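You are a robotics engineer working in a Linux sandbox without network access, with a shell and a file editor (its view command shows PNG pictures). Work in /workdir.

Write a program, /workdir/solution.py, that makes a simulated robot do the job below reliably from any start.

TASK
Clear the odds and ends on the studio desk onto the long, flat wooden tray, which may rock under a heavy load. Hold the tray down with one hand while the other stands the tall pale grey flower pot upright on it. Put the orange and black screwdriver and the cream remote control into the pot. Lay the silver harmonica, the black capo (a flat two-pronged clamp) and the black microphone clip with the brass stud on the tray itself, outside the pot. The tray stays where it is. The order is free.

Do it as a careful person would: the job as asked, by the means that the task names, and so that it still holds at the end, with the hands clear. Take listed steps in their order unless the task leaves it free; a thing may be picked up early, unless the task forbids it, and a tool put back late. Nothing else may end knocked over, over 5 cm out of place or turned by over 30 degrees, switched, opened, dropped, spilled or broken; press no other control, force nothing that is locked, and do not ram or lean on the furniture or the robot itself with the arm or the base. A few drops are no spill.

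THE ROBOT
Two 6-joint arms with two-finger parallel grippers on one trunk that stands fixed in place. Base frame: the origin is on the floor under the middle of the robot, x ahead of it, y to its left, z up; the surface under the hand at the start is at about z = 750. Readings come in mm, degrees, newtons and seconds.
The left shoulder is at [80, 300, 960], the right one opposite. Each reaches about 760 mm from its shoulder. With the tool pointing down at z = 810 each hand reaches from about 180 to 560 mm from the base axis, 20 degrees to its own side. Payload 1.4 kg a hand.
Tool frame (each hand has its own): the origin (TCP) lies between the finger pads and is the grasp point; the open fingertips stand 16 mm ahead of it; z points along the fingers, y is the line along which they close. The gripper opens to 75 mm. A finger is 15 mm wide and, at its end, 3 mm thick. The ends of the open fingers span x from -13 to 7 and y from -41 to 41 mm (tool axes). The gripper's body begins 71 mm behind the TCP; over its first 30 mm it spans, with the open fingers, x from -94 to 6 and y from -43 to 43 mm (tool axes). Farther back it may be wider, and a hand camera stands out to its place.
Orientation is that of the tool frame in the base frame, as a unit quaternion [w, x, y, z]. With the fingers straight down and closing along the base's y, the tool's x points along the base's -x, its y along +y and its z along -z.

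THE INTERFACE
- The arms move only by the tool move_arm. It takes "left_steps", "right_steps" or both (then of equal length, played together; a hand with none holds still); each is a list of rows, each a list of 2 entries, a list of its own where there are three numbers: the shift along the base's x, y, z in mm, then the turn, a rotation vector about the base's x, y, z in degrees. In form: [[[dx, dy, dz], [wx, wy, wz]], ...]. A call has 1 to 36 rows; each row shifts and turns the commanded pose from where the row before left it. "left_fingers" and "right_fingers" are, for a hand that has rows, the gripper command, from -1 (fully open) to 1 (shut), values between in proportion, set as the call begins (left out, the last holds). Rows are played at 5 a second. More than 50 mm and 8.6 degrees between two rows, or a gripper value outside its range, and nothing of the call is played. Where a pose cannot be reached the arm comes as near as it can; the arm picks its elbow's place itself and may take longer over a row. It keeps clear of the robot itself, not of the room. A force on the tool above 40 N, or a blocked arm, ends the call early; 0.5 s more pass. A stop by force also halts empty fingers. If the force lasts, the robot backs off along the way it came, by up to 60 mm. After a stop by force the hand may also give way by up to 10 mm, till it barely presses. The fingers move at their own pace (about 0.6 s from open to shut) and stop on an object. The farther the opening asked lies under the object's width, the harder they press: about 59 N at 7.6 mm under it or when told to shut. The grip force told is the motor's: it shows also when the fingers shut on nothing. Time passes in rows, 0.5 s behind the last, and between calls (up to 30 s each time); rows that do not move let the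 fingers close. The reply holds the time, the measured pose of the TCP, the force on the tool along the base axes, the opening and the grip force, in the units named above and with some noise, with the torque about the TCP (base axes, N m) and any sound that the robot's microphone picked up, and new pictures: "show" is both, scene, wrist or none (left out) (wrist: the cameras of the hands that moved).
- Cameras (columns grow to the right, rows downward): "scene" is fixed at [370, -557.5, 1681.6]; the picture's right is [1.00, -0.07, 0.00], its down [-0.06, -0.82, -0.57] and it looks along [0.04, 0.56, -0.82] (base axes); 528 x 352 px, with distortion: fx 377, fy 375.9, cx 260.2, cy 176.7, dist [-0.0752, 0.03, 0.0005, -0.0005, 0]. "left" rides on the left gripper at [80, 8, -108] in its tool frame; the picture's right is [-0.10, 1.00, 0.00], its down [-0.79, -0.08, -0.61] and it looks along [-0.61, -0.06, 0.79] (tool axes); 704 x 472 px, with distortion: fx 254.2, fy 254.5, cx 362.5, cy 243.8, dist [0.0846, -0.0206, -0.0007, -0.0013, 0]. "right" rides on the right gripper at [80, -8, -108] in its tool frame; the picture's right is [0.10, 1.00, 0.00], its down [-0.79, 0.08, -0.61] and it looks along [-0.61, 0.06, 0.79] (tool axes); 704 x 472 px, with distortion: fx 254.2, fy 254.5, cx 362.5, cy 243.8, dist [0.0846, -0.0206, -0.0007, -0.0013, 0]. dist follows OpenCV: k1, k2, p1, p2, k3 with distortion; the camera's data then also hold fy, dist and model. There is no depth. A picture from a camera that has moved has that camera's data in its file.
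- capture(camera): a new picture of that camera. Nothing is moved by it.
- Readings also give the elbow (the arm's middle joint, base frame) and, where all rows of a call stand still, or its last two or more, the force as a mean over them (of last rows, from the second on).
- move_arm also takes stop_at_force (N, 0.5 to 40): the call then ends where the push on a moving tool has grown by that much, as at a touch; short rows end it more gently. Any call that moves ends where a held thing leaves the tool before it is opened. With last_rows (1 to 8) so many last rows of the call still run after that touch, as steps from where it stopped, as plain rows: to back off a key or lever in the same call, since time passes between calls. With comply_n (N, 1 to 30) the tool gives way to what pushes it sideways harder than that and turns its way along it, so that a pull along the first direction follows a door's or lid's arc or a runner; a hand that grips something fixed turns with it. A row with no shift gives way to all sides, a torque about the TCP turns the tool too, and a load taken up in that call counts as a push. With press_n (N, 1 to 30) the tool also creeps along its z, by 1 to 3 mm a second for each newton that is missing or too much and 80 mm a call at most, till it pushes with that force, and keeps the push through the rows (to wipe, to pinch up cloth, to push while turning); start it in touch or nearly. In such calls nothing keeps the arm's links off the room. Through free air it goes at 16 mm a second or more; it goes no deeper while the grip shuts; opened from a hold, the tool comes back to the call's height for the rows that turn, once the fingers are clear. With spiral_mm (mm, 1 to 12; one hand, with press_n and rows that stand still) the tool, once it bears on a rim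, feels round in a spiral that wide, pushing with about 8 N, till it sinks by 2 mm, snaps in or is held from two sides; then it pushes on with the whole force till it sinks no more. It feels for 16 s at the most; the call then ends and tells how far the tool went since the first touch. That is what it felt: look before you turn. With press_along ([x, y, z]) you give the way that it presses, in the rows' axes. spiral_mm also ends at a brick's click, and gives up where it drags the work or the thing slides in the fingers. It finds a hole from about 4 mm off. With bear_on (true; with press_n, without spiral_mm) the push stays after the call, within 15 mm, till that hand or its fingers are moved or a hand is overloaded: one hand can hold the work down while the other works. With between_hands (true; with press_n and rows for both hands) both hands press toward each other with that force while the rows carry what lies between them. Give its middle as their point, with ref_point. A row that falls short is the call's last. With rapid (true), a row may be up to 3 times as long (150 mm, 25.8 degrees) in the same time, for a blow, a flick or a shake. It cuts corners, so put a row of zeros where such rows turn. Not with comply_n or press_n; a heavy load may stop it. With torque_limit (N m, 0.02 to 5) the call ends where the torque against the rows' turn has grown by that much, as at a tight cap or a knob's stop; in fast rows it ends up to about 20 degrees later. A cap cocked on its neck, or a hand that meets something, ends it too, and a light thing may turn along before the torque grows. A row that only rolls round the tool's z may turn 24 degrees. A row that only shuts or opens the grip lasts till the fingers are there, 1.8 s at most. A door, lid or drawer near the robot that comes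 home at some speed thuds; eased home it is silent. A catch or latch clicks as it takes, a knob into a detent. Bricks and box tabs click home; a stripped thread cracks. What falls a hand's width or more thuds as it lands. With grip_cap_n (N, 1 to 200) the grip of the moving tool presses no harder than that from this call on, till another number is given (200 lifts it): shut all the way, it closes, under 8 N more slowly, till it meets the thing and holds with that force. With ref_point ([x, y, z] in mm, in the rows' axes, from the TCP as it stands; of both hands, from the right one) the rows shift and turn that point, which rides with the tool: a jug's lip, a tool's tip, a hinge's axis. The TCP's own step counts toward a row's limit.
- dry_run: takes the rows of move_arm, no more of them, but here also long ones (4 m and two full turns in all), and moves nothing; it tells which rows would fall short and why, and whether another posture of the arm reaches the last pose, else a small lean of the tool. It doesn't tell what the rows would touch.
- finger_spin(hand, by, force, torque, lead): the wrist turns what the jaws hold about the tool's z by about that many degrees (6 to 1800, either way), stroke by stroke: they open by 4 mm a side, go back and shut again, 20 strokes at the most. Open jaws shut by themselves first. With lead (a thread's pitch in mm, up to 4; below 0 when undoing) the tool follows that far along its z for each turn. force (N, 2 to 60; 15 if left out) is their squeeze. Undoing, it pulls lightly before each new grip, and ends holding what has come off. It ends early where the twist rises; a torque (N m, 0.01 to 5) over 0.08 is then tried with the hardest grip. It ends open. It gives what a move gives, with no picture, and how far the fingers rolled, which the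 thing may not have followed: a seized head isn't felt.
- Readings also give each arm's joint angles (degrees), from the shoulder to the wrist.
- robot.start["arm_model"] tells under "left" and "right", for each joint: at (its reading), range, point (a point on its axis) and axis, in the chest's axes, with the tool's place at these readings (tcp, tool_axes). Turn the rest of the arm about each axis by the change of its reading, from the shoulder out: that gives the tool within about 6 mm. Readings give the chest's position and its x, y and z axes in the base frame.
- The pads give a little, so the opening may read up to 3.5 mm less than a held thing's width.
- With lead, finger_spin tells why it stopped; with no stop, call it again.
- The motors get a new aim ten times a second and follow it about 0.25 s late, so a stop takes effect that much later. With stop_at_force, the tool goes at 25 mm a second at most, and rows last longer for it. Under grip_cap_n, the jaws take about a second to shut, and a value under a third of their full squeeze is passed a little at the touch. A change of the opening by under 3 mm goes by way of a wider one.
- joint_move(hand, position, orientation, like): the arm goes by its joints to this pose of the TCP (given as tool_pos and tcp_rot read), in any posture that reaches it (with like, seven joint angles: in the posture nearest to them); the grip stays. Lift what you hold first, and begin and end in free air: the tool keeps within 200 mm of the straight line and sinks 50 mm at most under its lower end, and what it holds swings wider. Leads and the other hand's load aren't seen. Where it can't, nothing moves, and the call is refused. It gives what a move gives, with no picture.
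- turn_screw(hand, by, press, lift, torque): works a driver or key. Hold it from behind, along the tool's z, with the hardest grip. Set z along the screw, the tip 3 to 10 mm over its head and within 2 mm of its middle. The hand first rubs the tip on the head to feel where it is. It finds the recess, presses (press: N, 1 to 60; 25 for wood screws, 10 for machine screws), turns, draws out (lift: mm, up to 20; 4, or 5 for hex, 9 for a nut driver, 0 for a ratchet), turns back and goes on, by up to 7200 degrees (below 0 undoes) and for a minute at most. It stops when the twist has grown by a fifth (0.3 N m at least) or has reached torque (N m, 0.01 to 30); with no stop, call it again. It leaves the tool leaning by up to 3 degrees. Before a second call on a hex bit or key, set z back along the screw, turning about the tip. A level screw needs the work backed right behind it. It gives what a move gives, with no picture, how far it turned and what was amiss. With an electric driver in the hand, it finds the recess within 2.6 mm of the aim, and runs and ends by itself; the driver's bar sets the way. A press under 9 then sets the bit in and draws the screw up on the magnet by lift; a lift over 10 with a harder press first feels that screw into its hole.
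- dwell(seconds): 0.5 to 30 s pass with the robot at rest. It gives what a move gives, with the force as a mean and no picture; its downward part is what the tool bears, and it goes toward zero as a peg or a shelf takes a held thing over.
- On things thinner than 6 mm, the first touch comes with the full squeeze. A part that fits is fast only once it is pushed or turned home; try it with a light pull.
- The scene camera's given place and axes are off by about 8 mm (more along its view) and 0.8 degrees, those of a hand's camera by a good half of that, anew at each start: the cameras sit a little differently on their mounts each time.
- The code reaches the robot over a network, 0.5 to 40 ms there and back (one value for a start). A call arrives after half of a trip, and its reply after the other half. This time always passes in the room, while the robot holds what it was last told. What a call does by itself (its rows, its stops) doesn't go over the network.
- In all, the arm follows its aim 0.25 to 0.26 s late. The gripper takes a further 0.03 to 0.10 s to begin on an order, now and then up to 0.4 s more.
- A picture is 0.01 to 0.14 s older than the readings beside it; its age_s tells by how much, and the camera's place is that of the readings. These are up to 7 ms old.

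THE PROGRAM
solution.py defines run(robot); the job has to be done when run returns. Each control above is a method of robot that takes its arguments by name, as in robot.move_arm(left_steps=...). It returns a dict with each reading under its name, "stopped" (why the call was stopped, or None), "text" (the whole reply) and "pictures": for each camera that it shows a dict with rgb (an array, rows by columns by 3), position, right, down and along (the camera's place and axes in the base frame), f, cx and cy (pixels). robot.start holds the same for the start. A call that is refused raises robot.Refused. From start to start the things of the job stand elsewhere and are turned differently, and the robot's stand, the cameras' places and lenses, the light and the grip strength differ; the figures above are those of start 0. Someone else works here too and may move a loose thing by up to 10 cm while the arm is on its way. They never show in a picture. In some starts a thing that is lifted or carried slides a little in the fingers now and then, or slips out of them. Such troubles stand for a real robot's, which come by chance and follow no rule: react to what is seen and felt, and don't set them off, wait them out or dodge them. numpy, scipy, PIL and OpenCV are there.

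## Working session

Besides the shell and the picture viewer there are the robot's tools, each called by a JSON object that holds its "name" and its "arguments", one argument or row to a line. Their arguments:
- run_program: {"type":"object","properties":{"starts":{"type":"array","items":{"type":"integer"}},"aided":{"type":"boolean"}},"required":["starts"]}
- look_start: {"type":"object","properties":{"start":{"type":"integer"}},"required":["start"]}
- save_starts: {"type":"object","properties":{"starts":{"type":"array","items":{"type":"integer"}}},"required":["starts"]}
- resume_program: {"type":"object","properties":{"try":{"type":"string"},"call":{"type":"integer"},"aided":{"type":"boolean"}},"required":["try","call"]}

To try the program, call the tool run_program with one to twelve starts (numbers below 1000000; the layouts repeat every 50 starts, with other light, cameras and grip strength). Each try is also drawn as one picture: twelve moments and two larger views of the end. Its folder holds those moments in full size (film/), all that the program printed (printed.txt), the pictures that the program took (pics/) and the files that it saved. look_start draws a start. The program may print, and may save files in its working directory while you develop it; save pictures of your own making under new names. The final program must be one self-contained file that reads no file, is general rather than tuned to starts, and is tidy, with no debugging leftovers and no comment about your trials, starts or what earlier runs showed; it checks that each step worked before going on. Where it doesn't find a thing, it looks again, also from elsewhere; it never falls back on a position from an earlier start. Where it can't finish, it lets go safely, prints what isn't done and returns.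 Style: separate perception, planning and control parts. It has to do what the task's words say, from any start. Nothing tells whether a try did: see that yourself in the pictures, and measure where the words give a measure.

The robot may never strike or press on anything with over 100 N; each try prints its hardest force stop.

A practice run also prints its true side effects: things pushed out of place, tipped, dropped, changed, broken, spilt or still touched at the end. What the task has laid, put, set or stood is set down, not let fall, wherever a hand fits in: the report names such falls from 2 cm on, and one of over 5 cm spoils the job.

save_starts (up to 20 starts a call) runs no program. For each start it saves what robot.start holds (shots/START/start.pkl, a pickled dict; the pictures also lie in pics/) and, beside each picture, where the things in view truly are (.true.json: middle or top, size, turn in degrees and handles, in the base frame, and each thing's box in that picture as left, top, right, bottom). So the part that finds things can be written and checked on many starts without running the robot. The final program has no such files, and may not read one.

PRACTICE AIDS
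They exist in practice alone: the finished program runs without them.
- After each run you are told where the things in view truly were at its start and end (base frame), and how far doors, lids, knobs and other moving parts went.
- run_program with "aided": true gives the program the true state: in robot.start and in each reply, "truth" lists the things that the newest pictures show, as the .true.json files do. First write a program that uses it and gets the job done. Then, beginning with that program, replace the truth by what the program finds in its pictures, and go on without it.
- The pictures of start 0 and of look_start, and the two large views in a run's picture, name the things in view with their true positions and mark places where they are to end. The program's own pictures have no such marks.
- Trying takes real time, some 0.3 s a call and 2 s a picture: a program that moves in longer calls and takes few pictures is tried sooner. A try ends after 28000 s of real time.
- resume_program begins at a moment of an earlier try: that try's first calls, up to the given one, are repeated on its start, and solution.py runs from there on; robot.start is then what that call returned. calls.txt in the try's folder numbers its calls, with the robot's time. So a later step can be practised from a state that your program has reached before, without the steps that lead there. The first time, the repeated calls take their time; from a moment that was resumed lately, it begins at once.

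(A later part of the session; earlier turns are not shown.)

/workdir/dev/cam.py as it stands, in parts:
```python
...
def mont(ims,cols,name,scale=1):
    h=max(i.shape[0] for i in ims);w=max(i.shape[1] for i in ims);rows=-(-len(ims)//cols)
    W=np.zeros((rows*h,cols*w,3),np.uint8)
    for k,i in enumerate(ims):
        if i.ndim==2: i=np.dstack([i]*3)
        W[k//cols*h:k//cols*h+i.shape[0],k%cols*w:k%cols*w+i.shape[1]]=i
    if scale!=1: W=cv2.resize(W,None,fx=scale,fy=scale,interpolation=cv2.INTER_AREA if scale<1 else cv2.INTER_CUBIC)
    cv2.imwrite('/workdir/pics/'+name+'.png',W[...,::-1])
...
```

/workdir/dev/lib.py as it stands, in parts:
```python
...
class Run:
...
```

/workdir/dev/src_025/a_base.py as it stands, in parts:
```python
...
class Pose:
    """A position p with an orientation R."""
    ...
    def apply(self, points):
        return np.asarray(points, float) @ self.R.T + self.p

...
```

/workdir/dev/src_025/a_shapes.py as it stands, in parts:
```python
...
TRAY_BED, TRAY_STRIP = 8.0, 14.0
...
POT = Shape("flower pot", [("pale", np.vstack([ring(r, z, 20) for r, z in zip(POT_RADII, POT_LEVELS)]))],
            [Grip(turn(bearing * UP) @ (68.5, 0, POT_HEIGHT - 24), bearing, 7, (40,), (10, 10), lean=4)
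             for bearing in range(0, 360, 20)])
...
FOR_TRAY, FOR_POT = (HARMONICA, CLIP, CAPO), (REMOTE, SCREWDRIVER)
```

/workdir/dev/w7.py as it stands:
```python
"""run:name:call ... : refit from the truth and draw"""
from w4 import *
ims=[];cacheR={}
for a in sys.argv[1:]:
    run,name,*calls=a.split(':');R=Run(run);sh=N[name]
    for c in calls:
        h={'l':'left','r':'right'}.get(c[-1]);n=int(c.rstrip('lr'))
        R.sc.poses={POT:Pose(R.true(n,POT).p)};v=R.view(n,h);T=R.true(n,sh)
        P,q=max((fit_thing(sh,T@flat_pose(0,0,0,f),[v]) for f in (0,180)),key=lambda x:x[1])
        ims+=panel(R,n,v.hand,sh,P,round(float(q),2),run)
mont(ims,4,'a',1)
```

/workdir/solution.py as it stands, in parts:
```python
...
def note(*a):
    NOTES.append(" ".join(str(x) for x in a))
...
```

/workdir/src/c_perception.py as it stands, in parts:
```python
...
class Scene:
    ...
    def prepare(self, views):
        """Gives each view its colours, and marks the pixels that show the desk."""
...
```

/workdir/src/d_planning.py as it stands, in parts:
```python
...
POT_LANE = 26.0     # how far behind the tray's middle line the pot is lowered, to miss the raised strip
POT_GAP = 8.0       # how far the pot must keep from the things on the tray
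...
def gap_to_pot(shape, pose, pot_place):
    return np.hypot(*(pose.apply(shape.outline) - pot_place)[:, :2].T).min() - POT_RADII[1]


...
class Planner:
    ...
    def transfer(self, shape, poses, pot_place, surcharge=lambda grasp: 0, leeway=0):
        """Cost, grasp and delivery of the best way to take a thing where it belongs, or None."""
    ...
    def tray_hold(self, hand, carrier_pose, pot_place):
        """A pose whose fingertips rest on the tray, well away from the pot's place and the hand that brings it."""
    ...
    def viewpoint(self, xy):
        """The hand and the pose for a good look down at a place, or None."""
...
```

View /workdir/runs/026_start60/film.png

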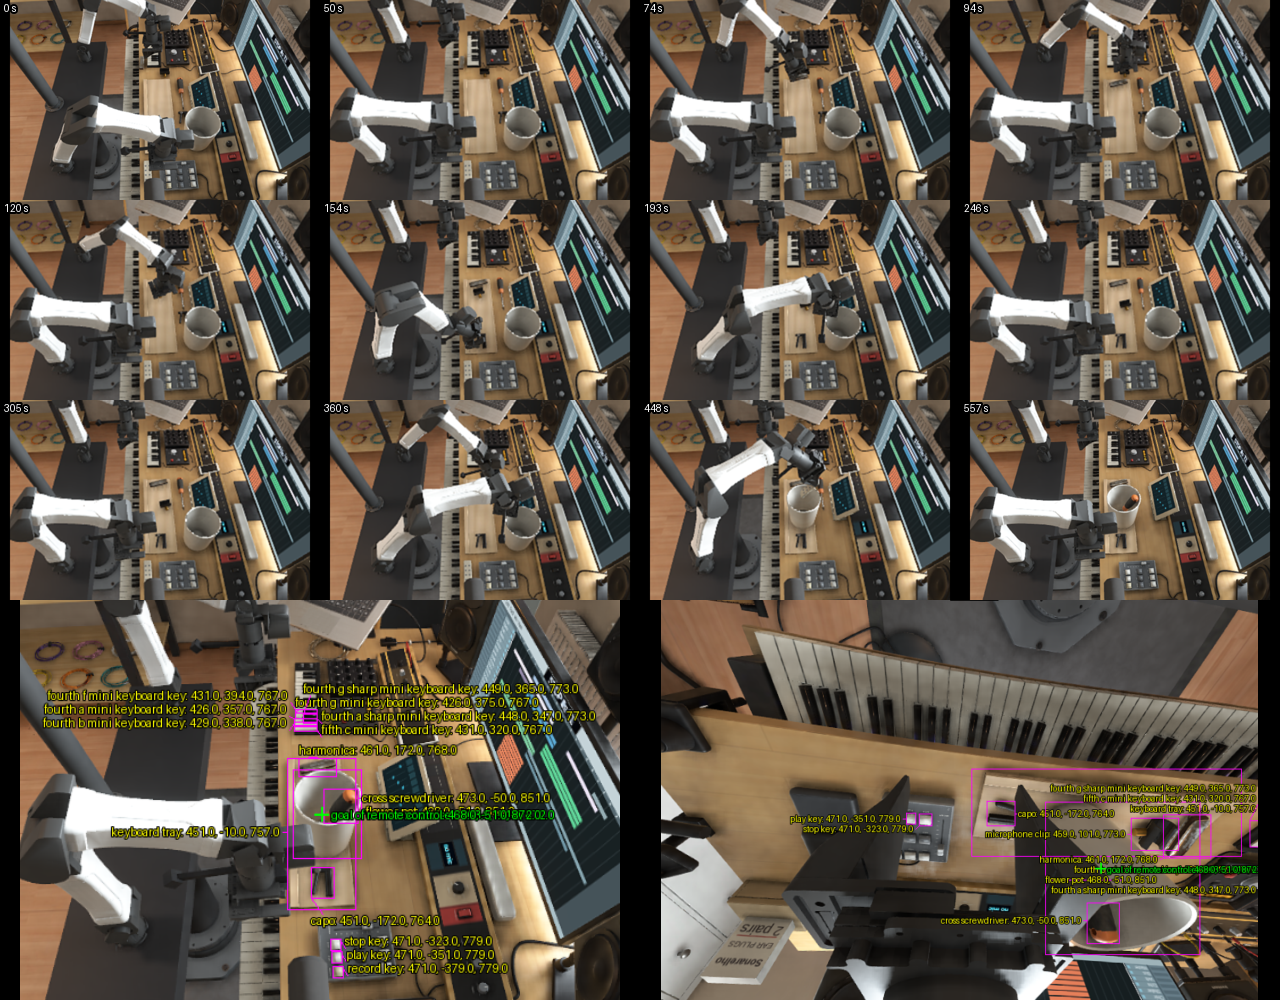

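```bash
cd /workdir && cat > /tmp/e3.py <<'E'
from dev.ed import sub
sub('d',
('''        """Where on the tray the pot leaves''','''    def tray_hold('''),
'''        """Where on the tray the pot leaves the best ways for the things that are to go into it.

        A thing that belongs on the tray may be in the way there, if it is worth laying it aside.
        """
        poses = {shape: pose for shape, pose in poses.items() if shape not in self.scene.in_pot}
        least, best = np.inf, None
        for along in (30, 10, 60, 85, 110, 135, -20, -50):
            place = self.scene.tray.apply([along, POT_LANE, TRAY_BED])
            cost = sum(np.exp(min(POT_GAP - gap_to_pot(shape, poses[shape], place), 0) / 2)
                       * (25 if shape in FOR_TRAY else 1000) for shape in poses.keys() - {POT})
            for shape in (POT, *FOR_POT):
                if shape in poses and cost < least:
                    plan = self.transfer(shape, poses if shape is POT else {**poses, POT: Pose(place)}, place)
                    cost += plan[0] if plan else 100
            note("   pot place", along, round(cost))  #DBG
            if cost < least:
                least, best = cost, place
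            if least < 14:
                break
        return best

''')
sub('c',
('''        """Follows each thing that the views happen''','''        self.prepare(views)
        moved = set()'''),
'''        """Follows each thing that the views happen to show gone from its place; returns those things.

        A lying thing then counts as lost until it has had a proper look.  One that is not seen nearby either
        is missed only once, as glare may hide it from some viewpoint.
        """
''',
'''                    for record in (self.missed, self.lost, moved):
                        record.add(shape)
        return moved''','''                    self.missed.add(shape)
                    moved.add(shape)
        self.lost |= moved - {POT}
        return moved''')
E
python /tmp/e3.py; sed -i '/note("   here"/d' src/c_perception.py; sh build.sh; awk 'length>120' src/*.py | grep -v DBG; sh s.sh 026_start5
```

```text
== 026_start54
 flow:.76 scre:.69 remo:.78 harm:.77 capo:.69 micr:.66 <pot place 30 42 [2, 10, 5]> <pot place 10 36 [2, 11, 5]> <pot place 60 57 [2, 14, 6]> <pot place 85 74 [2, 25, 6]> <pot place 110 82 [2, 36, 6]> <pot place -50 41 [2, 15, 7]> <pot place -110 26 [2, 28, None]> <pot place 105 87 [2, 36, 6]>
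 harm c4.1 l0/48 z[-.0 -.09 -1.0] ->[-180 11 8.] harm:.84 harm:.80 PK[-2,1,1]t4 harm:.89
 micr c5.2 l1/73 z[.0 .0 -1.0] ->[-110 -1 8.] micr:.96 micr:.96 micr:.84
 capo c8.2 l0/75 z[.64 .0 -.77] ->[160 -1 8.] capo:.83 capo:.84 capo:.92(6,-1) <pot place 30 34 [2, 10, 5]> <pot place 10 36 [2, 11, 5]> <pot place 60 4 []> <pot place 85 -21 []> <pot place 110 -45 []> <pot place -50 -20 []> <pot place -110 -54 []> <pot place 25 39 [2, 10, 5]>
 flow c2.2 r7/40 z[.49 .51 -.71] ->[10 26 8.] flow:.77 flow:.67(8,3) PK[-9,-5,-7]t1 <#84 stopped in row 10 (right hand): the held thing left the tool; the comm> <TROUBLE a move was stopped in row 10 (right hand): the held thing left the tool> <search flower pot> flow:.53(-4,4) <pot place 30 34 [1, 10, 5]> <pot place 10 36 [1, 11, 5]> <pot place 60 4 []> <pot place 85 -21 []> <pot place 110 -45 []> <pot place -50 -20 []> <pot place -110 -54 []> <pot place 25 39 [1, 10, 5]>
 flow c1.4 r8/40 z[.27 .59 -.76] ->[10 26 8.] flow:.80 flow:.78 PK[-6,-5,-3]t1 PK[-4,-8,-3]t0 flow:.81
 remo c14.9 r0/54 z[.01 -.17 -.98] ->[20 47 116.] remo:.99 remo:.98 <inpot 0.0000 0.0805>
 scre c5.7 l1/50 z[.25 -.19 -.95] ->[16 43 131.] scre:.91 scre:.91 <#163 stopped in row 13 (left hand): the held thing left the tool; the comma> <TROUBLE a move was stopped in row 13 (left hand): the held thing left the tool> <search screwdriver> scre:.67t101
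 scre c57.5 l0/54 z[.55 .2 -.81] ->[-9 -25 137.] scre:.69t101 scre:.70(4,2)t101 PK[-8,-5,-7]t98 <#186 touch> <#187 touch> <#188 touch> PK[-4,6,-3]t64 <inpot 0.0191 0.1443> flow:.86 harm:.89 micr:.92 capo:.86
== 026_start58
 flow:.74 scre:.74 remo:.83 harm:.75(4,0) capo:.78 micr:.72 <pot place 30 43 [1, 4, 1]>
 harm c3.6 l0/48 z[.0 .0 -1.0] ->[-180 11 8.] harm:.95 harm:.95 PK[-2,2,-4]t4 harm:.91
 micr c4.9 l0/70 z[.17 .09 -.98] ->[-110 -1 8.] micr:.93 micr:.90 micr:.85
 capo c9.6 r0/75 z[.64 .0 -.77] ->[160 -1 8.] capo:.84 capo:.81 capo:.91 <pot place 30 32 [1, 4, 1]>
 flow c.9 r8/40 z[.23 .45 -.86] ->[30 26 8.] flow:.77 flow:.78 flow:.85
 remo c4.5 r1/54 z[.25 .43 -.87] ->[42 33 82.] remo:.04 remo:.04(1,-4) <inpot 0.0000 0.0771>
 scre c1.0 l0/54 z[.07 -.35 -.94] ->[52 38 124.] scre:.98 scre:.99 <#140 touch> <#141 touch> <#142 touch> PK[-5,1,-1]t-4 <inpot 0.0609 0.1131> flow:.80 harm:.92 micr:.91 capo:.90
== 026_start59
 flow:.76 scre:.78 remo:.89 harm:.73 capo:.79 micr:.80 <pot place 30 60 [0, 7, 11]> <pot place 10 47 [0, 7, 19]> <pot place 60 83 [0, 10, 6]> <pot place 85 100 [0, 14, 5]> <pot place 110 96 [0, 24, 2]> <pot place -50 24 [0, 7, 42]> <pot place -110 23 [1, 7, 72]> <pot place 85 100 [0, 14, 5]>
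 harm c3.5 l0/48 z[.0 .0 -1.0] ->[-180 11 8.] harm:.93 harm:.92 harm:.90
 micr c5.2 l1/73 z[.0 .0 -1.0] ->[-120 -1 8.] micr:.96 micr:.95 micr:.72
 capo c1.5 l1/62 z[.08 -.5 -.86] ->[-50 11 8.] capo:.00 capo:.88(-3,-12) <TROUBLE something was moved as the hand reached for the capo>
 capo c8.8 l0/75 z[.5 .0 -.87] ->[170 11 8.] capo:.92
 capo c8.2 r0/75 z[.34 .0 -.94] ->[-50 11 8.] capo:.92 capo:.91 capo:.80(-1,6) <pot place 30 -5 []> <pot place 10 -24 []> <pot place 60 25 [0, 10, 6]> <pot place 85 50 [0, 14, 5]> <pot place 110 74 [0, 24, 2]> <pot place -50 -39 []> <pot place -110 -58 []> <pot place 120 84 [0, 26, 2]>
 flow c.1 r9/40 z[.07 -.0 -1.0] ->[60 26 8.] flow:.84 flow:.84 PK[-3,-13,-3]t0 PK[-1,-7,-5]t1 flow:.85(6,-2)
 remo c14.0 r0/54 z[.0 .0 -1.0] ->[69 46 109.] remo:.00 remo:.00 <inpot 0.0000 0.0675>
 scre c4.9 l0/54 z[.09 -.17 -.98] ->[70 38 139.] scre:.94 scre:.94 <#152 touch> <#153 touch> <#154 touch> PK[1,0,-10]t6 <inpot 0.0779 0.1093> flow:.90 harm:.88 micr:.93 capo:.91
```

{"name": "run_program", "arguments": {
  "starts": [60,61,71,79],
  "aided": true
}}

```text
start 60: the program ran to its end; ended at 377 s after 158 calls; force stops 0; side effects: none; picture: runs/027_start60/film.png
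truly, at the start (base frame, mm): capo middle [574.0, -48.0, 756.0], turned -90.0 degrees; keyboard tray middle [450.0, -10.0, 757.0], turned -90.0 degrees; flower pot middle [620.0, -170.0, 843.0], turned -90.0 degrees; cross screwdriver middle [580.0, 100.0, 765.0], turned -90.0 degrees; remote control middle [385.0, -315.0, 755.0], turned 0.0 degrees; harmonica middle [367.0, 341.0, 760.0], turned -93.0 degrees; microphone clip middle [500.0, 252.0, 765.0], turned -90.0 degrees; stop key middle [471.0, -323.0, 779.0], slid to -0.0 (shut 0.0, open 3.0); fifth c mini keyboard key middle [431.0, 320.0, 767.0], turned to -0.0 degrees (shut 0.0, open 3.0); fourth b mini keyboard key middle [429.0, 338.0, 767.0], turned to -0.0 degrees (shut 0.0, open 3.0); play key middle [471.0, -351.0, 779.0], slid to -0.0 (shut 0.0, open 3.0); fourth a sharp mini keyboard key middle [448.0, 347.0, 773.0], turned to -0.0 degrees (shut 0.0, open 3.0); fourth a mini keyboard key middle [426.0, 357.0, 767.0], turned to -0.0 degrees (shut 0.0, open 3.0); fourth g sharp mini keyboard key middle [449.0, 365.0, 773.0], turned to -0.0 degrees (shut 0.0, open 3.0); fourth g mini keyboard key middle [426.0, 375.0, 767.0], turned to -0.0 degrees (shut 0.0, open 3.0); record key middle [471.0, -379.0, 779.0], slid to -0.0 (shut 0.0, open 3.0)
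truly, at the end (base frame, mm): capo middle [450.0, -171.0, 764.0], turned -91.0 degrees; keyboard tray middle [451.0, -10.0, 757.0], turned -90.0 degrees; flower pot middle [464.0, -51.0, 851.0], turned -81.0 degrees; cross screwdriver middle [465.0, -54.0, 862.0], turned -177.0 degrees; harmonica middle [461.0, 171.0, 768.0], turned -168.0 degrees; microphone clip middle [461.0, 101.0, 773.0], turned -76.0 degrees; fifth c mini keyboard key middle [431.0, 320.0, 767.0], turned to -0.0 degrees (shut 0.0, open 3.0); fourth b mini keyboard key middle [429.0, 338.0, 767.0], turned to -0.0 degrees (shut 0.0, open 3.0); fourth a mini keyboard key middle [426.0, 357.0, 767.0], turned to -0.0 degrees (shut 0.0, open 3.0); stop key middle [471.0, -323.0, 779.0], slid to -0.0 (shut 0.0, open 3.0); fourth g mini keyboard key middle [426.0, 375.0, 767.0], turned to -0.0 degrees (shut 0.0, open 3.0); play key middle [471.0, -351.0, 779.0], slid to -0.0 (shut 0.0, open 3.0); fourth a sharp mini keyboard key middle [448.0, 347.0, 773.0], turned to -0.0 degrees (shut 0.0, open 3.0); fourth g sharp mini keyboard key middle [449.0, 365.0, 773.0], turned to -0.0 degrees (shut 0.0, open 3.0); fourth f mini keyboard key middle [431.0, 394.0, 767.0], turned to -0.0 degrees (shut 0.0, open 3.0); record key middle [471.0, -379.0, 779.0], slid to -0.0 (shut 0.0, open 3.0)
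truly, parts that move: stop key slides from 0 (shut) to 3 (open) mm: -0 at the start, -0 to -0 on the way, -0 at the end; fifth c mini keyboard key turns from 0 (shut) to 3 (open) degrees: -0 at the start, -0 to -0 on the way, -0 at the end; fourth b mini keyboard key turns from 0 (shut) to 3 (open) degrees: -0 at the start, -0 to -0 on the way, -0 at the end; play key slides from 0 (shut) to 3 (open) mm: -0 at the start, -0 to -0 on the way, -0 at the end; fourth a sharp mini keyboard key turns from 0 (shut) to 3 (open) degrees: -0 at the start, -0 to -0 on the way, -0 at the end; fourth a mini keyboard key turns from 0 (shut) to 3 (open) degrees: -0 at the start, -0 to -0 on the way, -0 at the end; fourth g sharp mini keyboard key turns from 0 (shut) to 3 (open) degrees: -0 at the start, -0 to -0 on the way, -0 at the end; fourth g mini keyboard key turns from 0 (shut) to 3 (open) degrees: -0 at the start, -0 to -0 on the way, -0 at the end
Everything is on the tray.

start 61: the program ran to its end; ended at 385 s after 160 calls; force stops 0; side effects: none; picture: runs/027_start61/film.png
truly, at the start (base frame, mm): capo middle [624.0, -48.0, 756.0], turned -90.0 degrees; keyboard tray middle [500.0, -10.0, 757.0], turned -90.0 degrees; flower pot middle [670.0, -170.0, 843.0], turned -90.0 degrees; cross screwdriver middle [624.0, 106.0, 765.0], turned -88.0 degrees; remote control middle [448.0, -345.0, 755.0], turned -174.0 degrees; harmonica middle [435.0, 269.0, 760.0], turned -90.0 degrees; microphone clip middle [550.0, 252.0, 765.0], turned -90.0 degrees; fifth c mini keyboard key middle [481.0, 320.0, 767.0], turned to -0.0 degrees (shut 0.0, open 3.0); fourth b mini keyboard key middle [479.0, 338.0, 767.0], turned to -0.0 degrees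 (shut 0.0, open 3.0); fourth a mini keyboard key middle [476.0, 357.0, 767.0], turned to -0.0 degrees (shut 0.0, open 3.0); fourth a sharp mini keyboard key middle [498.0, 347.0, 773.0], turned to -0.0 degrees (shut 0.0, open 3.0); fourth g mini keyboard key middle [476.0, 375.0, 767.0], turned to -0.0 degrees (shut 0.0, open 3.0); stop key middle [521.0, -323.0, 779.0], slid to -0.0 (shut 0.0, open 3.0); fourth g sharp mini keyboard key middle [499.0, 365.0, 773.0], turned to -0.0 degrees (shut 0.0, open 3.0); play key middle [521.0, -351.0, 779.0], slid to -0.0 (shut 0.0, open 3.0); fourth f mini keyboard key middle [481.0, 394.0, 767.0], turned to -0.0 degrees (shut 0.0, open 3.0)
truly, at the end (base frame, mm): capo middle [498.0, -170.0, 764.0], turned -90.0 degrees; keyboard tray middle [501.0, -10.0, 757.0], turned -90.0 degrees; flower pot middle [511.0, -50.0, 851.0], turned -80.0 degrees; cross screwdriver middle [543.0, -62.0, 865.0], turned -179.0 degrees; harmonica middle [512.0, 168.0, 768.0], turned -2.0 degrees; microphone clip middle [498.0, 100.0, 773.0], turned -90.0 degrees; fifth c mini keyboard key middle [481.0, 320.0, 767.0], turned to -0.0 degrees (shut 0.0, open 3.0); fourth b mini keyboard key middle [479.0, 338.0, 767.0], turned to -0.0 degrees (shut 0.0, open 3.0); fourth a mini keyboard key middle [476.0, 357.0, 767.0], turned to -0.0 degrees (shut 0.0, open 3.0); fourth g mini keyboard key middle [477.0, 375.0, 767.0], turned to -0.0 degrees (shut 0.0, open 3.0); fourth a sharp mini keyboard key middle [499.0, 347.0, 773.0], turned to -0.0 degrees (shut 0.0, open 3.0); fourth g sharp mini keyboard key middle [499.0, 365.0, 773.0], turned to -0.0 degrees (shut 0.0, open 3.0); fourth f mini keyboard key middle [481.0, 394.0, 767.0], turned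 to -0.0 degrees (shut 0.0, open 3.0); fourth f sharp mini keyboard key middle [500.0, 383.0, 773.0], turned to -0.0 degrees (shut 0.0, open 3.0); fourth e mini keyboard key middle [481.0, 409.0, 767.0], turned to -0.0 degrees (shut 0.0, open 3.0); stop key middle [521.0, -323.0, 779.0], slid to -0.0 (shut 0.0, open 3.0)
truly, parts that move: fifth c mini keyboard key turns from 0 (shut) to 3 (open) degrees: -0 at the start, -0 to -0 on the way, -0 at the end; fourth b mini keyboard key turns from 0 (shut) to 3 (open) degrees: -0 at the start, -0 to -0 on the way, -0 at the end; fourth a mini keyboard key turns from 0 (shut) to 3 (open) degrees: -0 at the start, -0 to -0 on the way, -0 at the end; fourth a sharp mini keyboard key turns from 0 (shut) to 3 (open) degrees: -0 at the start, -0 to -0 on the way, -0 at the end; fourth g mini keyboard key turns from 0 (shut) to 3 (open) degrees: -0 at the start, -0 to -0 on the way, -0 at the end; stop key slides from 0 (shut) to 3 (open) mm: -0 at the start, -0 to -0 on the way, -0 at the end; fourth g sharp mini keyboard key turns from 0 (shut) to 3 (open) degrees: -0 at the start, -0 to -0 on the way, -0 at the end; play key slides from 0 (shut) to 3 (open) mm: -0 at the start, -0 to -0 on the way, -0 at the end
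Everything is on the tray.

start 71: the program ran to its end; ended at 505 s after 214 calls; force stops 0; side effects: none; picture: runs/027_start71/film.png
truly, at the start (base frame, mm): capo middle [624.0, -48.0, 756.0], turned -90.0 degrees; keyboard tray middle [500.0, -10.0, 757.0], turned -90.0 degrees; flower pot middle [670.0, -170.0, 843.0], turned -90.0 degrees; cross screwdriver middle [630.0, 100.0, 765.0], turned -90.0 degrees; remote control middle [435.0, -315.0, 755.0], turned 0.0 degrees; harmonica middle [435.0, 269.0, 760.0], turned -90.0 degrees; microphone clip middle [508.0, 251.0, 765.0], turned 1.0 degrees; fifth c mini keyboard key middle [481.0, 320.0, 767.0], turned to -0.0 degrees (shut 0.0, open 3.0); fourth b mini keyboard key middle [479.0, 338.0, 767.0], turned to -0.0 degrees (shut 0.0, open 3.0); fourth a mini keyboard key middle [476.0, 357.0, 767.0], turned to -0.0 degrees (shut 0.0, open 3.0); stop key middle [521.0, -323.0, 779.0], slid to -0.0 (shut 0.0, open 3.0); fourth a sharp mini keyboard key middle [498.0, 347.0, 773.0], turned to -0.0 degrees (shut 0.0, open 3.0); fourth g mini keyboard key middle [476.0, 375.0, 767.0], turned to -0.0 degrees (shut 0.0, open 3.0); play key middle [521.0, -351.0, 779.0], slid to -0.0 (shut 0.0, open 3.0); fourth g sharp mini keyboard key middle [499.0, 365.0, 773.0], turned to -0.0 degrees (shut 0.0, open 3.0); fourth f mini keyboard key middle [481.0, 394.0, 767.0], turned to -0.0 degrees (shut 0.0, open 3.0)
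truly, at the end (base frame, mm): capo middle [500.0, -170.0, 764.0], turned -90.0 degrees; keyboard tray middle [501.0, -10.0, 757.0], turned -90.0 degrees; flower pot middle [522.0, -26.0, 851.0], turned -79.0 degrees; cross screwdriver middle [523.0, -32.0, 863.0], turned -180.0 degrees; harmonica middle [504.0, 171.0, 768.0], turned -180.0 degrees; microphone clip middle [497.0, 100.0, 773.0], turned 1.0 degrees; fifth c mini keyboard key middle [483.0, 320.0, 767.0], turned to -0.0 degrees (shut 0.0, open 3.0); fourth b mini keyboard key middle [481.0, 337.0, 767.0], turned to -0.0 degrees (shut 0.0, open 3.0); fourth a mini keyboard key middle [477.0, 356.0, 767.0], turned to -0.0 degrees (shut 0.0, open 3.0); stop key middle [521.0, -323.0, 779.0], slid to -0.0 (shut 0.0, open 3.0); fourth g mini keyboard key middle [478.0, 374.0, 767.0], turned to -0.0 degrees (shut 0.0, open 3.0); sixth f piano key middle [364.0, -290.0, 669.0], turned to -0.0 degrees (shut 0.0, open 4.0); sixth e piano key middle [364.0, -269.0, 669.0], turned to -0.0 degrees (shut 0.0, open 4.0); sixth g piano key middle [356.0, -315.0, 668.0], turned to -0.0 degrees (shut 0.0, open 4.0); sixth d piano key middle [356.0, -244.0, 668.0], turned to -0.0 degrees (shut 0.0, open 4.0); sixth f sharp piano key middle [406.0, -303.0, 682.0], turned to -0.0 degrees (shut 0.0, open 4.0)
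truly, parts that move: fifth c mini keyboard key turns from 0 (shut) to 3 (open) degrees: -0 at the start, -0 to -0 on the way, -0 at the end; fourth b mini keyboard key turns from 0 (shut) to 3 (open) degrees: -0 at the start, -0 to -0 on the way, -0 at the end; fourth a mini keyboard key turns from 0 (shut) to 3 (open) degrees: -0 at the start, -0 to -0 on the way, -0 at the end; stop key slides from 0 (shut) to 3 (open) mm: -0 at the start, -0 to -0 on the way, -0 at the end; fourth a sharp mini keyboard key turns from 0 (shut) to 3 (open) degrees: -0 at the start, -0 to -0 on the way, -0 at the end; fourth g mini keyboard key turns from 0 (shut) to 3 (open) degrees: -0 at the start, -0 to -0 on the way, -0 at the end; play key slides from 0 (shut) to 3 (open) mm: -0 at the start, -0 to -0 on the way, -0 at the end; fourth g sharp mini keyboard key turns from 0 (shut) to 3 (open) degrees: -0 at the start, -0 to -0 on the way, -0 at the end
Trouble: a move was stopped in row 8 (right hand): the held thing left the tool.
Trouble: a move was stopped in row 8 (right hand): the held thing left the tool.
Trouble: a move was stopped in row 28 (right hand): the held thing left the tool.
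Everything is on the tray.

start 79: the program ran to its end; ended at 375 s after 157 calls; force stops 0; side effects: none; picture: runs/027_start79/film.png
truly, at the start (base frame, mm): capo middle [624.0, -48.0, 756.0], turned -90.0 degrees; keyboard tray middle [500.0, -10.0, 757.0], turned -90.0 degrees; flower pot middle [670.0, -170.0, 843.0], turned -90.0 degrees; cross screwdriver middle [630.0, 100.0, 765.0], turned -90.0 degrees; remote control middle [435.0, -315.0, 755.0], turned 0.0 degrees; harmonica middle [435.0, 269.0, 760.0], turned -90.0 degrees; microphone clip middle [657.0, 258.0, 765.0], turned -55.0 degrees; fifth c mini keyboard key middle [481.0, 320.0, 767.0], turned to -0.0 degrees (shut 0.0, open 3.0); fourth b mini keyboard key middle [479.0, 338.0, 767.0], turned to -0.0 degrees (shut 0.0, open 3.0); fourth a mini keyboard key middle [476.0, 357.0, 767.0], turned to -0.0 degrees (shut 0.0, open 3.0); fourth a sharp mini keyboard key middle [498.0, 347.0, 773.0], turned to -0.0 degrees (shut 0.0, open 3.0); fourth g mini keyboard key middle [476.0, 375.0, 767.0], turned to -0.0 degrees (shut 0.0, open 3.0); fourth g sharp mini keyboard key middle [499.0, 365.0, 773.0], turned to -0.0 degrees (shut 0.0, open 3.0); stop key middle [521.0, -323.0, 779.0], slid to -0.0 (shut 0.0, open 3.0); play key middle [521.0, -351.0, 779.0], slid to -0.0 (shut 0.0, open 3.0); fourth f mini keyboard key middle [481.0, 394.0, 767.0], turned to -0.0 degrees (shut 0.0, open 3.0)
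truly, at the end (base frame, mm): capo middle [499.0, -170.0, 764.0], turned -91.0 degrees; keyboard tray middle [501.0, -10.0, 757.0], turned -90.0 degrees; flower pot middle [514.0, -52.0, 851.0], turned -77.0 degrees; cross screwdriver middle [525.0, -59.0, 852.0], turned -156.0 degrees; harmonica middle [511.0, 170.0, 768.0], turned -1.0 degrees; microphone clip middle [498.0, 98.0, 773.0], turned -85.0 degrees; fifth c mini keyboard key middle [481.0, 320.0, 767.0], turned to -0.0 degrees (shut 0.0, open 3.0); fourth b mini keyboard key middle [479.0, 338.0, 767.0], turned to -0.0 degrees (shut 0.0, open 3.0); fourth a mini keyboard key middle [476.0, 357.0, 767.0], turned to -0.0 degrees (shut 0.0, open 3.0); fourth g mini keyboard key middle [476.0, 375.0, 767.0], turned to -0.0 degrees (shut 0.0, open 3.0); fourth a sharp mini keyboard key middle [498.0, 347.0, 773.0], turned to -0.0 degrees (shut 0.0, open 3.0); fourth g sharp mini keyboard key middle [499.0, 365.0, 773.0], turned to -0.0 degrees (shut 0.0, open 3.0); fourth f mini keyboard key middle [481.0, 394.0, 767.0], turned to -0.0 degrees (shut 0.0, open 3.0); fourth f sharp mini keyboard key middle [500.0, 383.0, 773.0], turned to -0.0 degrees (shut 0.0, open 3.0); fourth e mini keyboard key middle [481.0, 409.0, 767.0], turned to -0.0 degrees (shut 0.0, open 3.0); third c piano key middle [364.0, 275.0, 669.0], turned to -0.0 degrees (shut 0.0, open 4.0)
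truly, parts that move: fifth c mini keyboard key turns from 0 (shut) to 3 (open) degrees: -0 at the start, -0 to -0 on the way, -0 at the end; fourth b mini keyboard key turns from 0 (shut) to 3 (open) degrees: -0 at the start, -0 to -0 on the way, -0 at the end; fourth a mini keyboard key turns from 0 (shut) to 3 (open) degrees: -0 at the start, -0 to -0 on the way, -0 at the end; fourth a sharp mini keyboard key turns from 0 (shut) to 3 (open) degrees: -0 at the start, -0 to -0 on the way, -0 at the end; fourth g mini keyboard key turns from 0 (shut) to 3 (open) degrees: -0 at the start, -0 to -0 on the way, -0 at the end; fourth g sharp mini keyboard key turns from 0 (shut) to 3 (open) degrees: -0 at the start, -0 to -0 on the way, -0 at the end; stop key slides from 0 (shut) to 3 (open) mm: -0 at the start, -0 to -0 on the way, -0 at the end; play key slides from 0 (shut) to 3 (open) mm: -0 at the start, -0 to -0 on the way, -0 at the end
Everything is on the tray.
```

```bash
cd /workdir && sh s.sh 027
```

```text
== 027_start60
 flow:.75 scre:.71 remo:.80 harm:.62(5,1) capo:.72 micr:.75 <pot place 30 9>
 harm c9.2 l4/42 z[.1 .16 -.98] ->[-180 11 8.] harm:.80(5,0) harm:.80(5,-0) PK[-3,-1,4]t6 PK[-2,1,2]t6 harm:.73
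 micr c5.4 l1/73 z[.0 .0 -1.0] ->[-110 11 8.] micr:.96 micr:.95 micr:.96
 capo c9.5 r0/75 z[.64 -.01 -.77] ->[160 -1 8.] capo:.83 capo:.83 capo:.82 <pot place 30 9>
 flow c.9 r8/40 z[.23 .45 -.86] ->[30 26 8.] flow:.82 flow:.82 PK[1,-3,6]t-1 flow:.81(4,-2)
 remo c8.4 r0/54 z[-.01 -.17 -.98] ->[42 36 93.] remo:.00 remo:.00 <inpot 0.0000 0.0890>
 scre c.9 l0/54 z[.07 -.18 -.98] ->[40 45 122.] scre:.94 scre:.94 <#140 touch> <#141 touch> <#142 touch> PK[-11,-3,-5]t-5 <inpot 0.0769 0.1489> flow:.86 harm:.91 micr:.91 capo:.88
== 027_start61
 flow:.76 scre:.75 remo:.82 harm:.71 capo:.81 micr:.77 <pot place 30 10>
 harm c3.6 l0/48 z[.0 .0 -1.0] ->[-180 11 8.] harm:.93 harm:.93 harm:.89
 micr c5.2 l1/73 z[.0 .0 -1.0] ->[-110 -1 8.] micr:.94 micr:.94 micr:.77
 capo c8.7 r0/75 z[.64 .0 -.77] ->[160 -1 8.] capo:.86 capo:.84(4,-1) capo:.94 <pot place 30 10>
 flow c1.9 r7/40 z[.45 .46 -.76] ->[30 26 8.] flow:.78 flow:.75 PK[-8,-4,-3]t1 PK[-6,-7,-1]t0 flow:.85
 remo c6.7 r1/54 z[.04 -.34 -.94] ->[34 24 88.] remo:.97 remo:.97 <inpot 0.0000 0.0705>
 scre c1.8 l0/54 z[.17 -.17 -.97] ->[45 42 122.] scre:.96 scre:.96 <inpot 0.0497 0.1395> flow:.86 harm:.83 micr:.90 capo:.88
== 027_start71
 flow:.74 scre:.63 remo:.79 harm:.60(4,0) capo:.65 micr:.57 <pot place 30 16> <pot place 10 16> <pot place 60 19> <pot place 85 24> <pot place 110 26> <pot place 135 36> <pot place -20 18> <pot place -50 18>
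 harm c3.9 l0/48 z[.01 .17 -.98] ->[-180 11 8.] harm:.81(4,2) harm:.81(4,3) PK[-8,2,1]t1 harm:.84(6,-4)
 micr c4.3 l0/70 z[.0 .0 -1.0] ->[-110 -1 8.] micr:.94 micr:.93 micr:.85(4,-0)
 capo c7.6 r0/75 z[.64 -.03 -.77] ->[160 -1 8.] capo:.82 capo:.82 capo:.85 <pot place 30 16> <pot place 10 16> <pot place 60 25> <pot place 85 25> <pot place 110 25> <pot place 135 25> <pot place -20 25> <pot place -50 25>
 flow c1.8 r7/40 z[.45 .46 -.76] ->[10 26 8.] flow:.80 flow:.75 PK[-4,-3,-13]t1 PK[-3,-5,-9]t0 flow:.81
 remo c6.7 r0/54 z[-.01 -.34 -.94] ->[17 53 10.] remo:.00 remo:.00 <#113 stopped in row 8 (right hand): the held thing left the tool; the comma> <TROUBLE a move was stopped in row 8 (right hand): the held thing left the tool> <search remote control> remo:.75t13
 remo c15.2 r1/54 z[.0 .0 -1.0] ->[17 43 109.] remo:.98t13 remo:.98t13 PK[-2,3,7]t13 <#131 stopped in row 8 (right hand): the held thing left the tool; the comma> <TROUBLE a move was stopped in row 8 (right hand): the held thing left the tool> <search remote control> remo:.83t13
 remo c14.4 r0/54 z[.0 .0 -1.0] ->[17 43 109.] remo:.98t13 remo:.98t13 PK[-2,0,7]t13 <#149 stopped in row 28 (right hand): the held thing left the tool; the comm> <TROUBLE a move was stopped in row 28 (right hand): the held thing left the tool> <search remote control> remo:.71
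 remo c53.5 r1/43 z[.05 -.17 -.98] ->[17 41 126.] remo:.98 remo:.97 <inpot 0.0000 0.0732>
 scre c7.4 l1/50 z[.32 -.2 -.93] ->[20 55 135.] scre:.88 scre:.88 <#197 touch> <#198 touch> <inpot 0.0732 0.1339> flow:.87 harm:.85(6,-2) micr:.85(4,-1) capo:.84
== 027_start79
 flow:.76 scre:.76 remo:.86 harm:.72(4,1) capo:.77 micr:.66 <pot place 30 11>
 harm c3.6 l0/48 z[.0 .0 -1.0] ->[-180 11 8.] harm:.94 harm:.93 harm:.92
 micr c5.7 l0/70 z[.45 .23 -.86] ->[-110 -1 8.] micr:.75 micr:.74 PK[-6,-4,-4]t1 micr:.93
 capo c8.7 r0/75 z[.64 .0 -.77] ->[160 -1 8.] capo:.83 capo:.81 capo:.92 <pot place 30 11>
 flow c1.9 r7/40 z[.45 .46 -.76] ->[30 26 8.] flow:.70 flow:.74 PK[-8,-5,-4]t0 PK[-6,-6,0]t0 flow:.85(4,-2)
 remo c9.9 r1/54 z[-.0 -.17 -.98] ->[42 22 9.] remo:.99 remo:.98 <inpot 0.0000 0.0747>
 scre c2.1 l0/54 z[.17 -.18 -.97] ->[49 45 122.] scre:.96 scre:.97 <#140 touch> <#141 touch> PK[-5,1,-1]t-5 <inpot 0.0770 0.1268> flow:.88 harm:.89 micr:.92 capo:.90
```

```bash
cd /workdir && awk '/PLAN remote/{c++} c>=1' runs/027*71*/notes.txt | grep -E "PLAN|seen|peek|#1(0[6-9]|1[0-4]|2[4-9]|3[01]|4[2-9]|6[0-9]) " | sed 's/  */ /g' | cut -c1-135 | head -62; python dev/w7.py 027_start71:remo:107:123:130:141:148:159 2>&1 | tail -3
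```

```text
PLAN remote control c6.7 right grip0 op54 [ 432.7 -287.3 766.3] z [-0.01, -0.34, -0.94] -> [ 17. 53. 100.] [560.6 -46.3 896.7] [0.77, 0
 seen remote control [ 430.9 -330.4 750. ] -92 q1.00 off [ 1.3 -1.1 0. ] 0 tilt 0 @ 105
 #106 t255 r n2 [ 434.1 -287.4 807.6] F [-3.99, -1.3, 1.11] w 53.4 0.1 pic 
 seen remote control [ 430.5 -330.8 750. ] -92 q1.00 off [ 0.9 -1.5 0. ] 0 tilt 0 @ 106
 #107 t257 r n3 [ 431.3 -288.1 792.6] F [-3.2, -1.5, 2.5] w 53.4 0.0 
 #108 t258 r n3 [ 431.2 -288.2 777.6] F [-0.9, 0.5, 2.1] w 53.4 0.1 
 #109 t259 r n4 [ 433.5 -286. 768.6] F [0.4, 0.4, 4.0] w 53.4 0.1 
 #110 t261 r n5 {'fingers': 1.0} [ 432. -286.7 768.5] F [-0.94, 0.04, 3.19] w 33.0 58.6 
 #111 t263 r n7 [ 432. -287.1 807.4] F [0.0, 0.5, -2.6] w 33.0 58.6 
 #112 t264 r n1 [ 432.1 -287.2 807.4] F [-0.19, 0.1, -2.54] w 33.0 59.3 pic 
 peek true-model [ 0.3 1.2 -3. ] yaw 1 tilt 0 0 foot 787.0 792 @ 112
 #113 t266 r n24 [ 439.9 -225. 902.9] F [-1.3, -0.9, -0.8] w 0.0 45.7 stopped in row 8 (right hand): the held thing left the tool; the 
 #114 t268 r n4 [ 435.7 -226.8 939.7] F [-0.6, -0.7, -2.5] w 0.0 45.7 
 seen remote control [ 451. -284.8 750. ] -102 q0.75 off [1.5 1.3 0. ] -2 tilt 13 @ 120
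PLAN remote control c15.2 right grip1 op54 [ 442.4 -323.9 766.3] z [0.0, 0.0, -1.0] -> [ 17. 43. 109.] [560.6 -46.3 901.6] [0.82, 0.0, 
 seen remote control [ 451.3 -287.1 750. ] -102 q0.98 off [ 1.9 -1. 0. ] -1 tilt 13 @ 123
 #124 t294 r n2 [ 442.9 -326. 807.5] F [-0.44, 0.5, 1.77] w 53.9 0.1 pic 
 seen remote control [ 451.7 -288.6 750. ] -101 q0.98 off [ 2.3 -2.5 0. ] -1 tilt 13 @ 124
 #125 t296 r n3 [ 444.8 -327.8 793.4] F [0.8, 0.6, 1.3] w 53.9 0.0 
 #126 t297 r n4 [ 443. -327.8 777.7] F [1.8, 1.0, 1.0] w 53.9 0.0 
 #127 t298 r n4 [ 444.7 -327.7 766.9] F [-1.0, -0.3, 4.3] w 53.9 0.1 
 #128 t300 r n5 {'fingers': 1.0} [ 444.4 -327.5 766.8] F [-2.07, 0.46, 3.03] w 34.3 59.2 
 #129 t302 r n7 [ 442.2 -328.3 807.8] F [0.3, 1.3, -2.3] w 34.3 58.7 
 #130 t303 r n1 [ 442. -328.2 808.8] F [0.3, 0.39, -2.67] w 34.3 59.1 pic 
 peek true-model [-2.2 2.9 6.6] yaw 2 tilt 13 0 foot 791.0 793 @ 130
 #131 t305 r n35 [ 465.3 -300. 845.7] F [-0.9, 1.3, 1.0] w 0.2 40.0 stopped in row 8 (right hand): the held thing left the tool; the co
 seen remote control [ 447.7 -283.7 750. ] 77 q0.83 off [-0.9 0.4 0. ] -1 tilt 13 @ 138
PLAN remote control c14.4 right grip0 op54 [ 438.6 -322.7 766.3] z [0.0, 0.0, -1.0] -> [ 17. 43. 109.] [560.6 -46.3 901.6] [0.82, 0.0, 
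 seen remote control [ 449.9 -286. 750. ] 76 q0.98 off [ 1.4 -1.9 0. ] -1 tilt 13 @ 141
 #142 t335 r n2 [ 440.9 -325.1 807.4] F [0.78, 0.33, 1.39] w 53.9 0.0 pic 
 seen remote control [ 450.3 -286.3 750. ] 76 q0.98 off [ 1.8 -2.3 0. ] -1 tilt 13 @ 142
 #143 t336 r n3 [ 439.2 -325. 792. ] F [1.4, 0.6, 2.4] w 53.9 0.1 
 #144 t338 r n3 [ 443.1 -325.3 779.6] F [-0.6, -0.1, 2.3] w 53.9 0.1 
 #145 t339 r n4 [ 441.1 -325.7 766.5] F [0.8, 1.0, 5.2] w 53.8 0.0 
 #146 t341 r n5 {'fingers': 1.0} [ 440.9 -325.7 766.6] F [0.84, 0.45, 2.73] w 34.4 59.1 
 #147 t343 r n7 [ 439.1 -324.5 808.4] F [0.1, 0.0, -3.1] w 34.4 58.9 
 #148 t344 r n1 [ 439.2 -324.4 808.5] F [0.02, 0.2, -2.67] w 34.4 58.8 pic 
 peek true-model [-1.8 0.5 6.8] yaw 1 tilt 13 0 foot 791.0 793 @ 148
 #149 t350 r n34 [ 557.9 -176.8 1011.7] F [0.3, 0.4, 0.4] w 0.0 45.4 stopped in row 28 (right hand): the held thing left the tool; the 
 seen remote control [ 564.5 -203.7 758. ] -75 q0.71 off [-0.5 2.3 0. ] 1 tilt 0 @ 156
PLAN remote control c53.5 right grip1 op43 [ 574.6 -240.6 775. ] z [0.05, -0.17, -0.98] -> [ 17. 41. 126.] [560.6 -46.3 916.7] [0.87, 0
 seen remote control [ 564.9 -204.8 758. ] -76 q0.98 off [-0.1 1.1 0. ] 0 tilt 0 @ 159
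 #160 t377 r n3 [ 572.2 -242.8 808.5] F [11.79, 1.46, -0.83] w 42.7 0.2 pic 
 seen remote control [ 565.6 -206.7 758. ] -76 q0.97 off [ 0.7 -0.7 0. ] 0 tilt 0 @ 160
 #161 t378 r n2 [ 575.8 -242.9 804.3] F [8.2, 2.3, -0.4] w 42.7 0.1 
 #162 t380 r n4 [ 573.5 -244.6 785.4] F [-12.5, -2.0, 0.3] w 42.7 0.1 
 #163 t381 r n3 [ 576.8 -242.9 776.9] F [10.7, 1.4, 2.5] w 42.7 0.2 
 #164 t382 r n5 {'fingers': 1.0} [ 575.7 -243.2 777.1] F [3.55, 0.34, 2.13] w 32.8 58.8 
 #165 t384 r n7 [ 577.1 -244.3 819.6] F [12.6, 2.3, -0.6] w 32.8 58.8 
 #166 t386 r n1 [ 575.7 -244.2 817.7] F [5.43, 1.09, -0.03] w 32.8 58.9 pic 
 peek true-model [-1.4 2.2 -1.8] yaw 0 tilt 0 0 foot 798.0 802 @ 166
 #167 t391 r n24 [ 561.2 -45.7 1058.1] F [6.1, 4.8, 2.3] w 32.8 58.9 
 #168 t392 l n1 [279.6 290.6 964.7] F [0.37, -0.24, 0.16] w 74.5 0.0 pic 
 #169 t395 r n8 [559.1 -45.9 970.7] F [0.4, 0.4, 2.2] w 32.8 58.7 
 peek true-model [-2. -0.6 -2.8] yaw 0 tilt 50 50 foot 830.0 834 @ 171
PLAN screwdriver c7.4 left grip1 op50 [640.8 121.5 774.6] z [0.32, -0.2, -0.93] -> [ 20. 55. 135.] [549.9 -51.5 933.4] [0.88, -0.23, -0
 seen screwdriver [642.2 76.9 750. ] -93 q0.88 off [ 0.2 -0.2 0. ] -1 tilt 0 @ 182
 seen screwdriver [645.2 75.8 750. ] -94 q0.88 off [ 3.2 -1.3 0. ] -1 tilt 0 @ 183
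 peek true-model [-2.8 4.4 -4. ] yaw 1 tilt 2 1 foot 777.0 782 @ 189
 peek true-model [-4.4 -2.8 -0.1] yaw 4 tilt 74 76 foot 792.0 798 @ 199
 seen flower pot [528. -40.8 762.2] 0 q0.87 off [-0.8 3.4 4.2] 81 tilt 0 @ 207
 seen harmonica [524.6 151.7 758. ] 177 q0.85 off [ 5.5 -1.6 0. ] -1 tilt 0 @ 210
    s.at(n);v=s.cal.view(s.L[n],h or [k for k in s.L[n]['pictures'] if k!='scene'][0]);s.sc.prepare([v]);return v
                                     ~~~~~~~~~~~~~~~~~~~~~~~~~~~~~~~~~~~~~~~~~~~~~^^^
IndexError: list index out of range
```

```bash
cd /workdir && for d in runs/01[2-9]* runs/02*; do [ -f $d/notes.txt ] && awk -v d=${d#runs/} '/^PLAN/{p=$2" "$(NF>0?0:0); split($0,a," -> "); p=a[1]} /peek/{k=$0} /^ *#.*left the tool/{print d, p, "|", substr($0,1,50), "| w", w} /^ *#/{n=split($0,b," w "); split(b[2],c," "); if(c[2]>15) w=c[1]" "c[2]}' $d/notes.txt; done | sed 's/  */ /g; s/PLAN //; s/\[ /[/g' | cut -c1-170
```

```text
014_start10 microphone clip c2.9 left grip1 op73 [506.7 228.8 771.3] z [0.0, 0.0, -1.0] | #31 t94 l n7 [506.1 228.2 815. ] F [-1.2, -1.4, | w 54.3 57.9
014_start9 screwdriver c11.4 left grip0 op54 [524.6 79.7 771.2] z [-0.08, -0.34, -0.94] | #137 t334 l n26 [564.9 36.5 920.8] F [-6.6, 3. | w 33.1 59.4
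015_start7 harmonica c3.5 left grip0 op48 [387.6 215.9 768.8] z [0.0, 0.0, -1.0] | #17 t68 l n4 [388. 213.3 827.8] F [-0.8, 0.5, | w 27.3 53.1
019_start15 flower pot c0.7 right grip8 op40 [550.3 -148.4 920.3] z [0.23, 0.45, -0.86] | #85 t195 r n22 [495.8 -53.5 1000.1] F [-6.9, | w 8.1 53.2
019_start17 screwdriver c1.1 left grip0 op54 [519.7 188.5 769.9] z [0.0, -0.17, -0.98] | #147 t364 l n7 [520.5 187.5 814.3] F [-0.5, 0.0 | w 32.6 50.9
019_start18 remote control c9.4 right grip0 op54 [322.6 -275. 765.9] z [-0.0, -0.17, -0.98] | #109 t254 r n7 [325.6 -273.6 809.3] F [0.3, 0 | w 33.1 57.3
022_start27 remote control c4.7 right grip0 op54 [368.7 -449.3 766.2] z [0.14, 0.48, -0.87] | #129 t298 r n7 [372.8 -453.6 806.1] F [0.1, 0 | w 33.3 53.9
022_start28 flower pot c0.7 right grip8 op40 [549.6 -151.1 920.8] z [0.23, 0.45, -0.86] | #84 t193 r n22 [486.8 -47.3 1001.5] F [-6.7, | w 8.1 55.0
023_start35 screwdriver c2.1 left grip0 op54 [525.1 198.2 770.3] z [0.0, 0.0, -1.0] | #136 t323 l n39 [477.3 198.1 957.3] F [0.8, -0. | w 32.5 56.9
024_start52 harmonica c2.8 left grip0 op48 [345.2 307.2 768.8] z [0.0, 0.0, -1.0] | #18 t66 l n4 [344.8 307. 840.4] F [-0.8, 1.1, | w 27.3 52.0
026_start54 flower pot c2.2 right grip7 op40 [606.2 -88.9 918.8] z [0.49, 0.51, -0.71] | #84 t201 r n22 [582.7 -18.8 1016.3] F [-4.3, | w 9.2 54.1
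026_start54 screwdriver c5.7 left grip1 op50 [624.1 187. 772.7] z [0.25, -0.19, -0.95] | #163 t381 l n39 [543.7 262.5 980.9] F [-0.1, 0. | w 32.6 54.2
027_start71 remote control c6.7 right grip0 op54 [432.7 -287.3 766.3] z [-0.01, -0.34, -0.94] | #113 t266 r n24 [439.9 -225. 902.9] F [-1.3, | w 33.0 59.3
027_start71 remote control c15.2 right grip1 op54 [442.4 -323.9 766.3] z [0.0, 0.0, -1.0] | #131 t305 r n35 [465.3 -300. 845.7] F [-0.9, | w 34.3 59.1
027_start71 remote control c14.4 right grip0 op54 [438.6 -322.7 766.3] z [0.0, 0.0, -1.0] | #149 t350 r n34 [557.9 -176.8 1011.7] F [0.3, | w 34.4 58.8
```

```bash
cd /workdir && cat > /tmp/v.py <<'E'
import sys; sys.path.insert(0,'dev')
from lib import *
R=Run('027_start71');ims=[]
for n in (112,124,130,148,159,166):
    im=R.L[n]['pictures']['right']['rgb'][60:400,150:570].copy(); im=np.uint8(255*(im/255.)**.7); cv2.putText(im,str(n),(5,20),0,.7,(255,255,0),2); ims.append(im)
mont(ims,3,'a',1)
E
python /tmp/v.py
```

```text
Traceback (most recent call last):
  File "/tmp/v.py", line 5, in <module>
    im=R.L[n]['pictures']['right']['rgb'][60:400,150:570].copy(); im=np.uint8(255*(im/255.)**.7); cv2.putText(im,str(n),(5,20),0,.7,(255,255,0),2); ims.append(im)
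       ~~~~~~~~~~~~~~~~~~^^^^^^^^^
KeyError: 'right'
```

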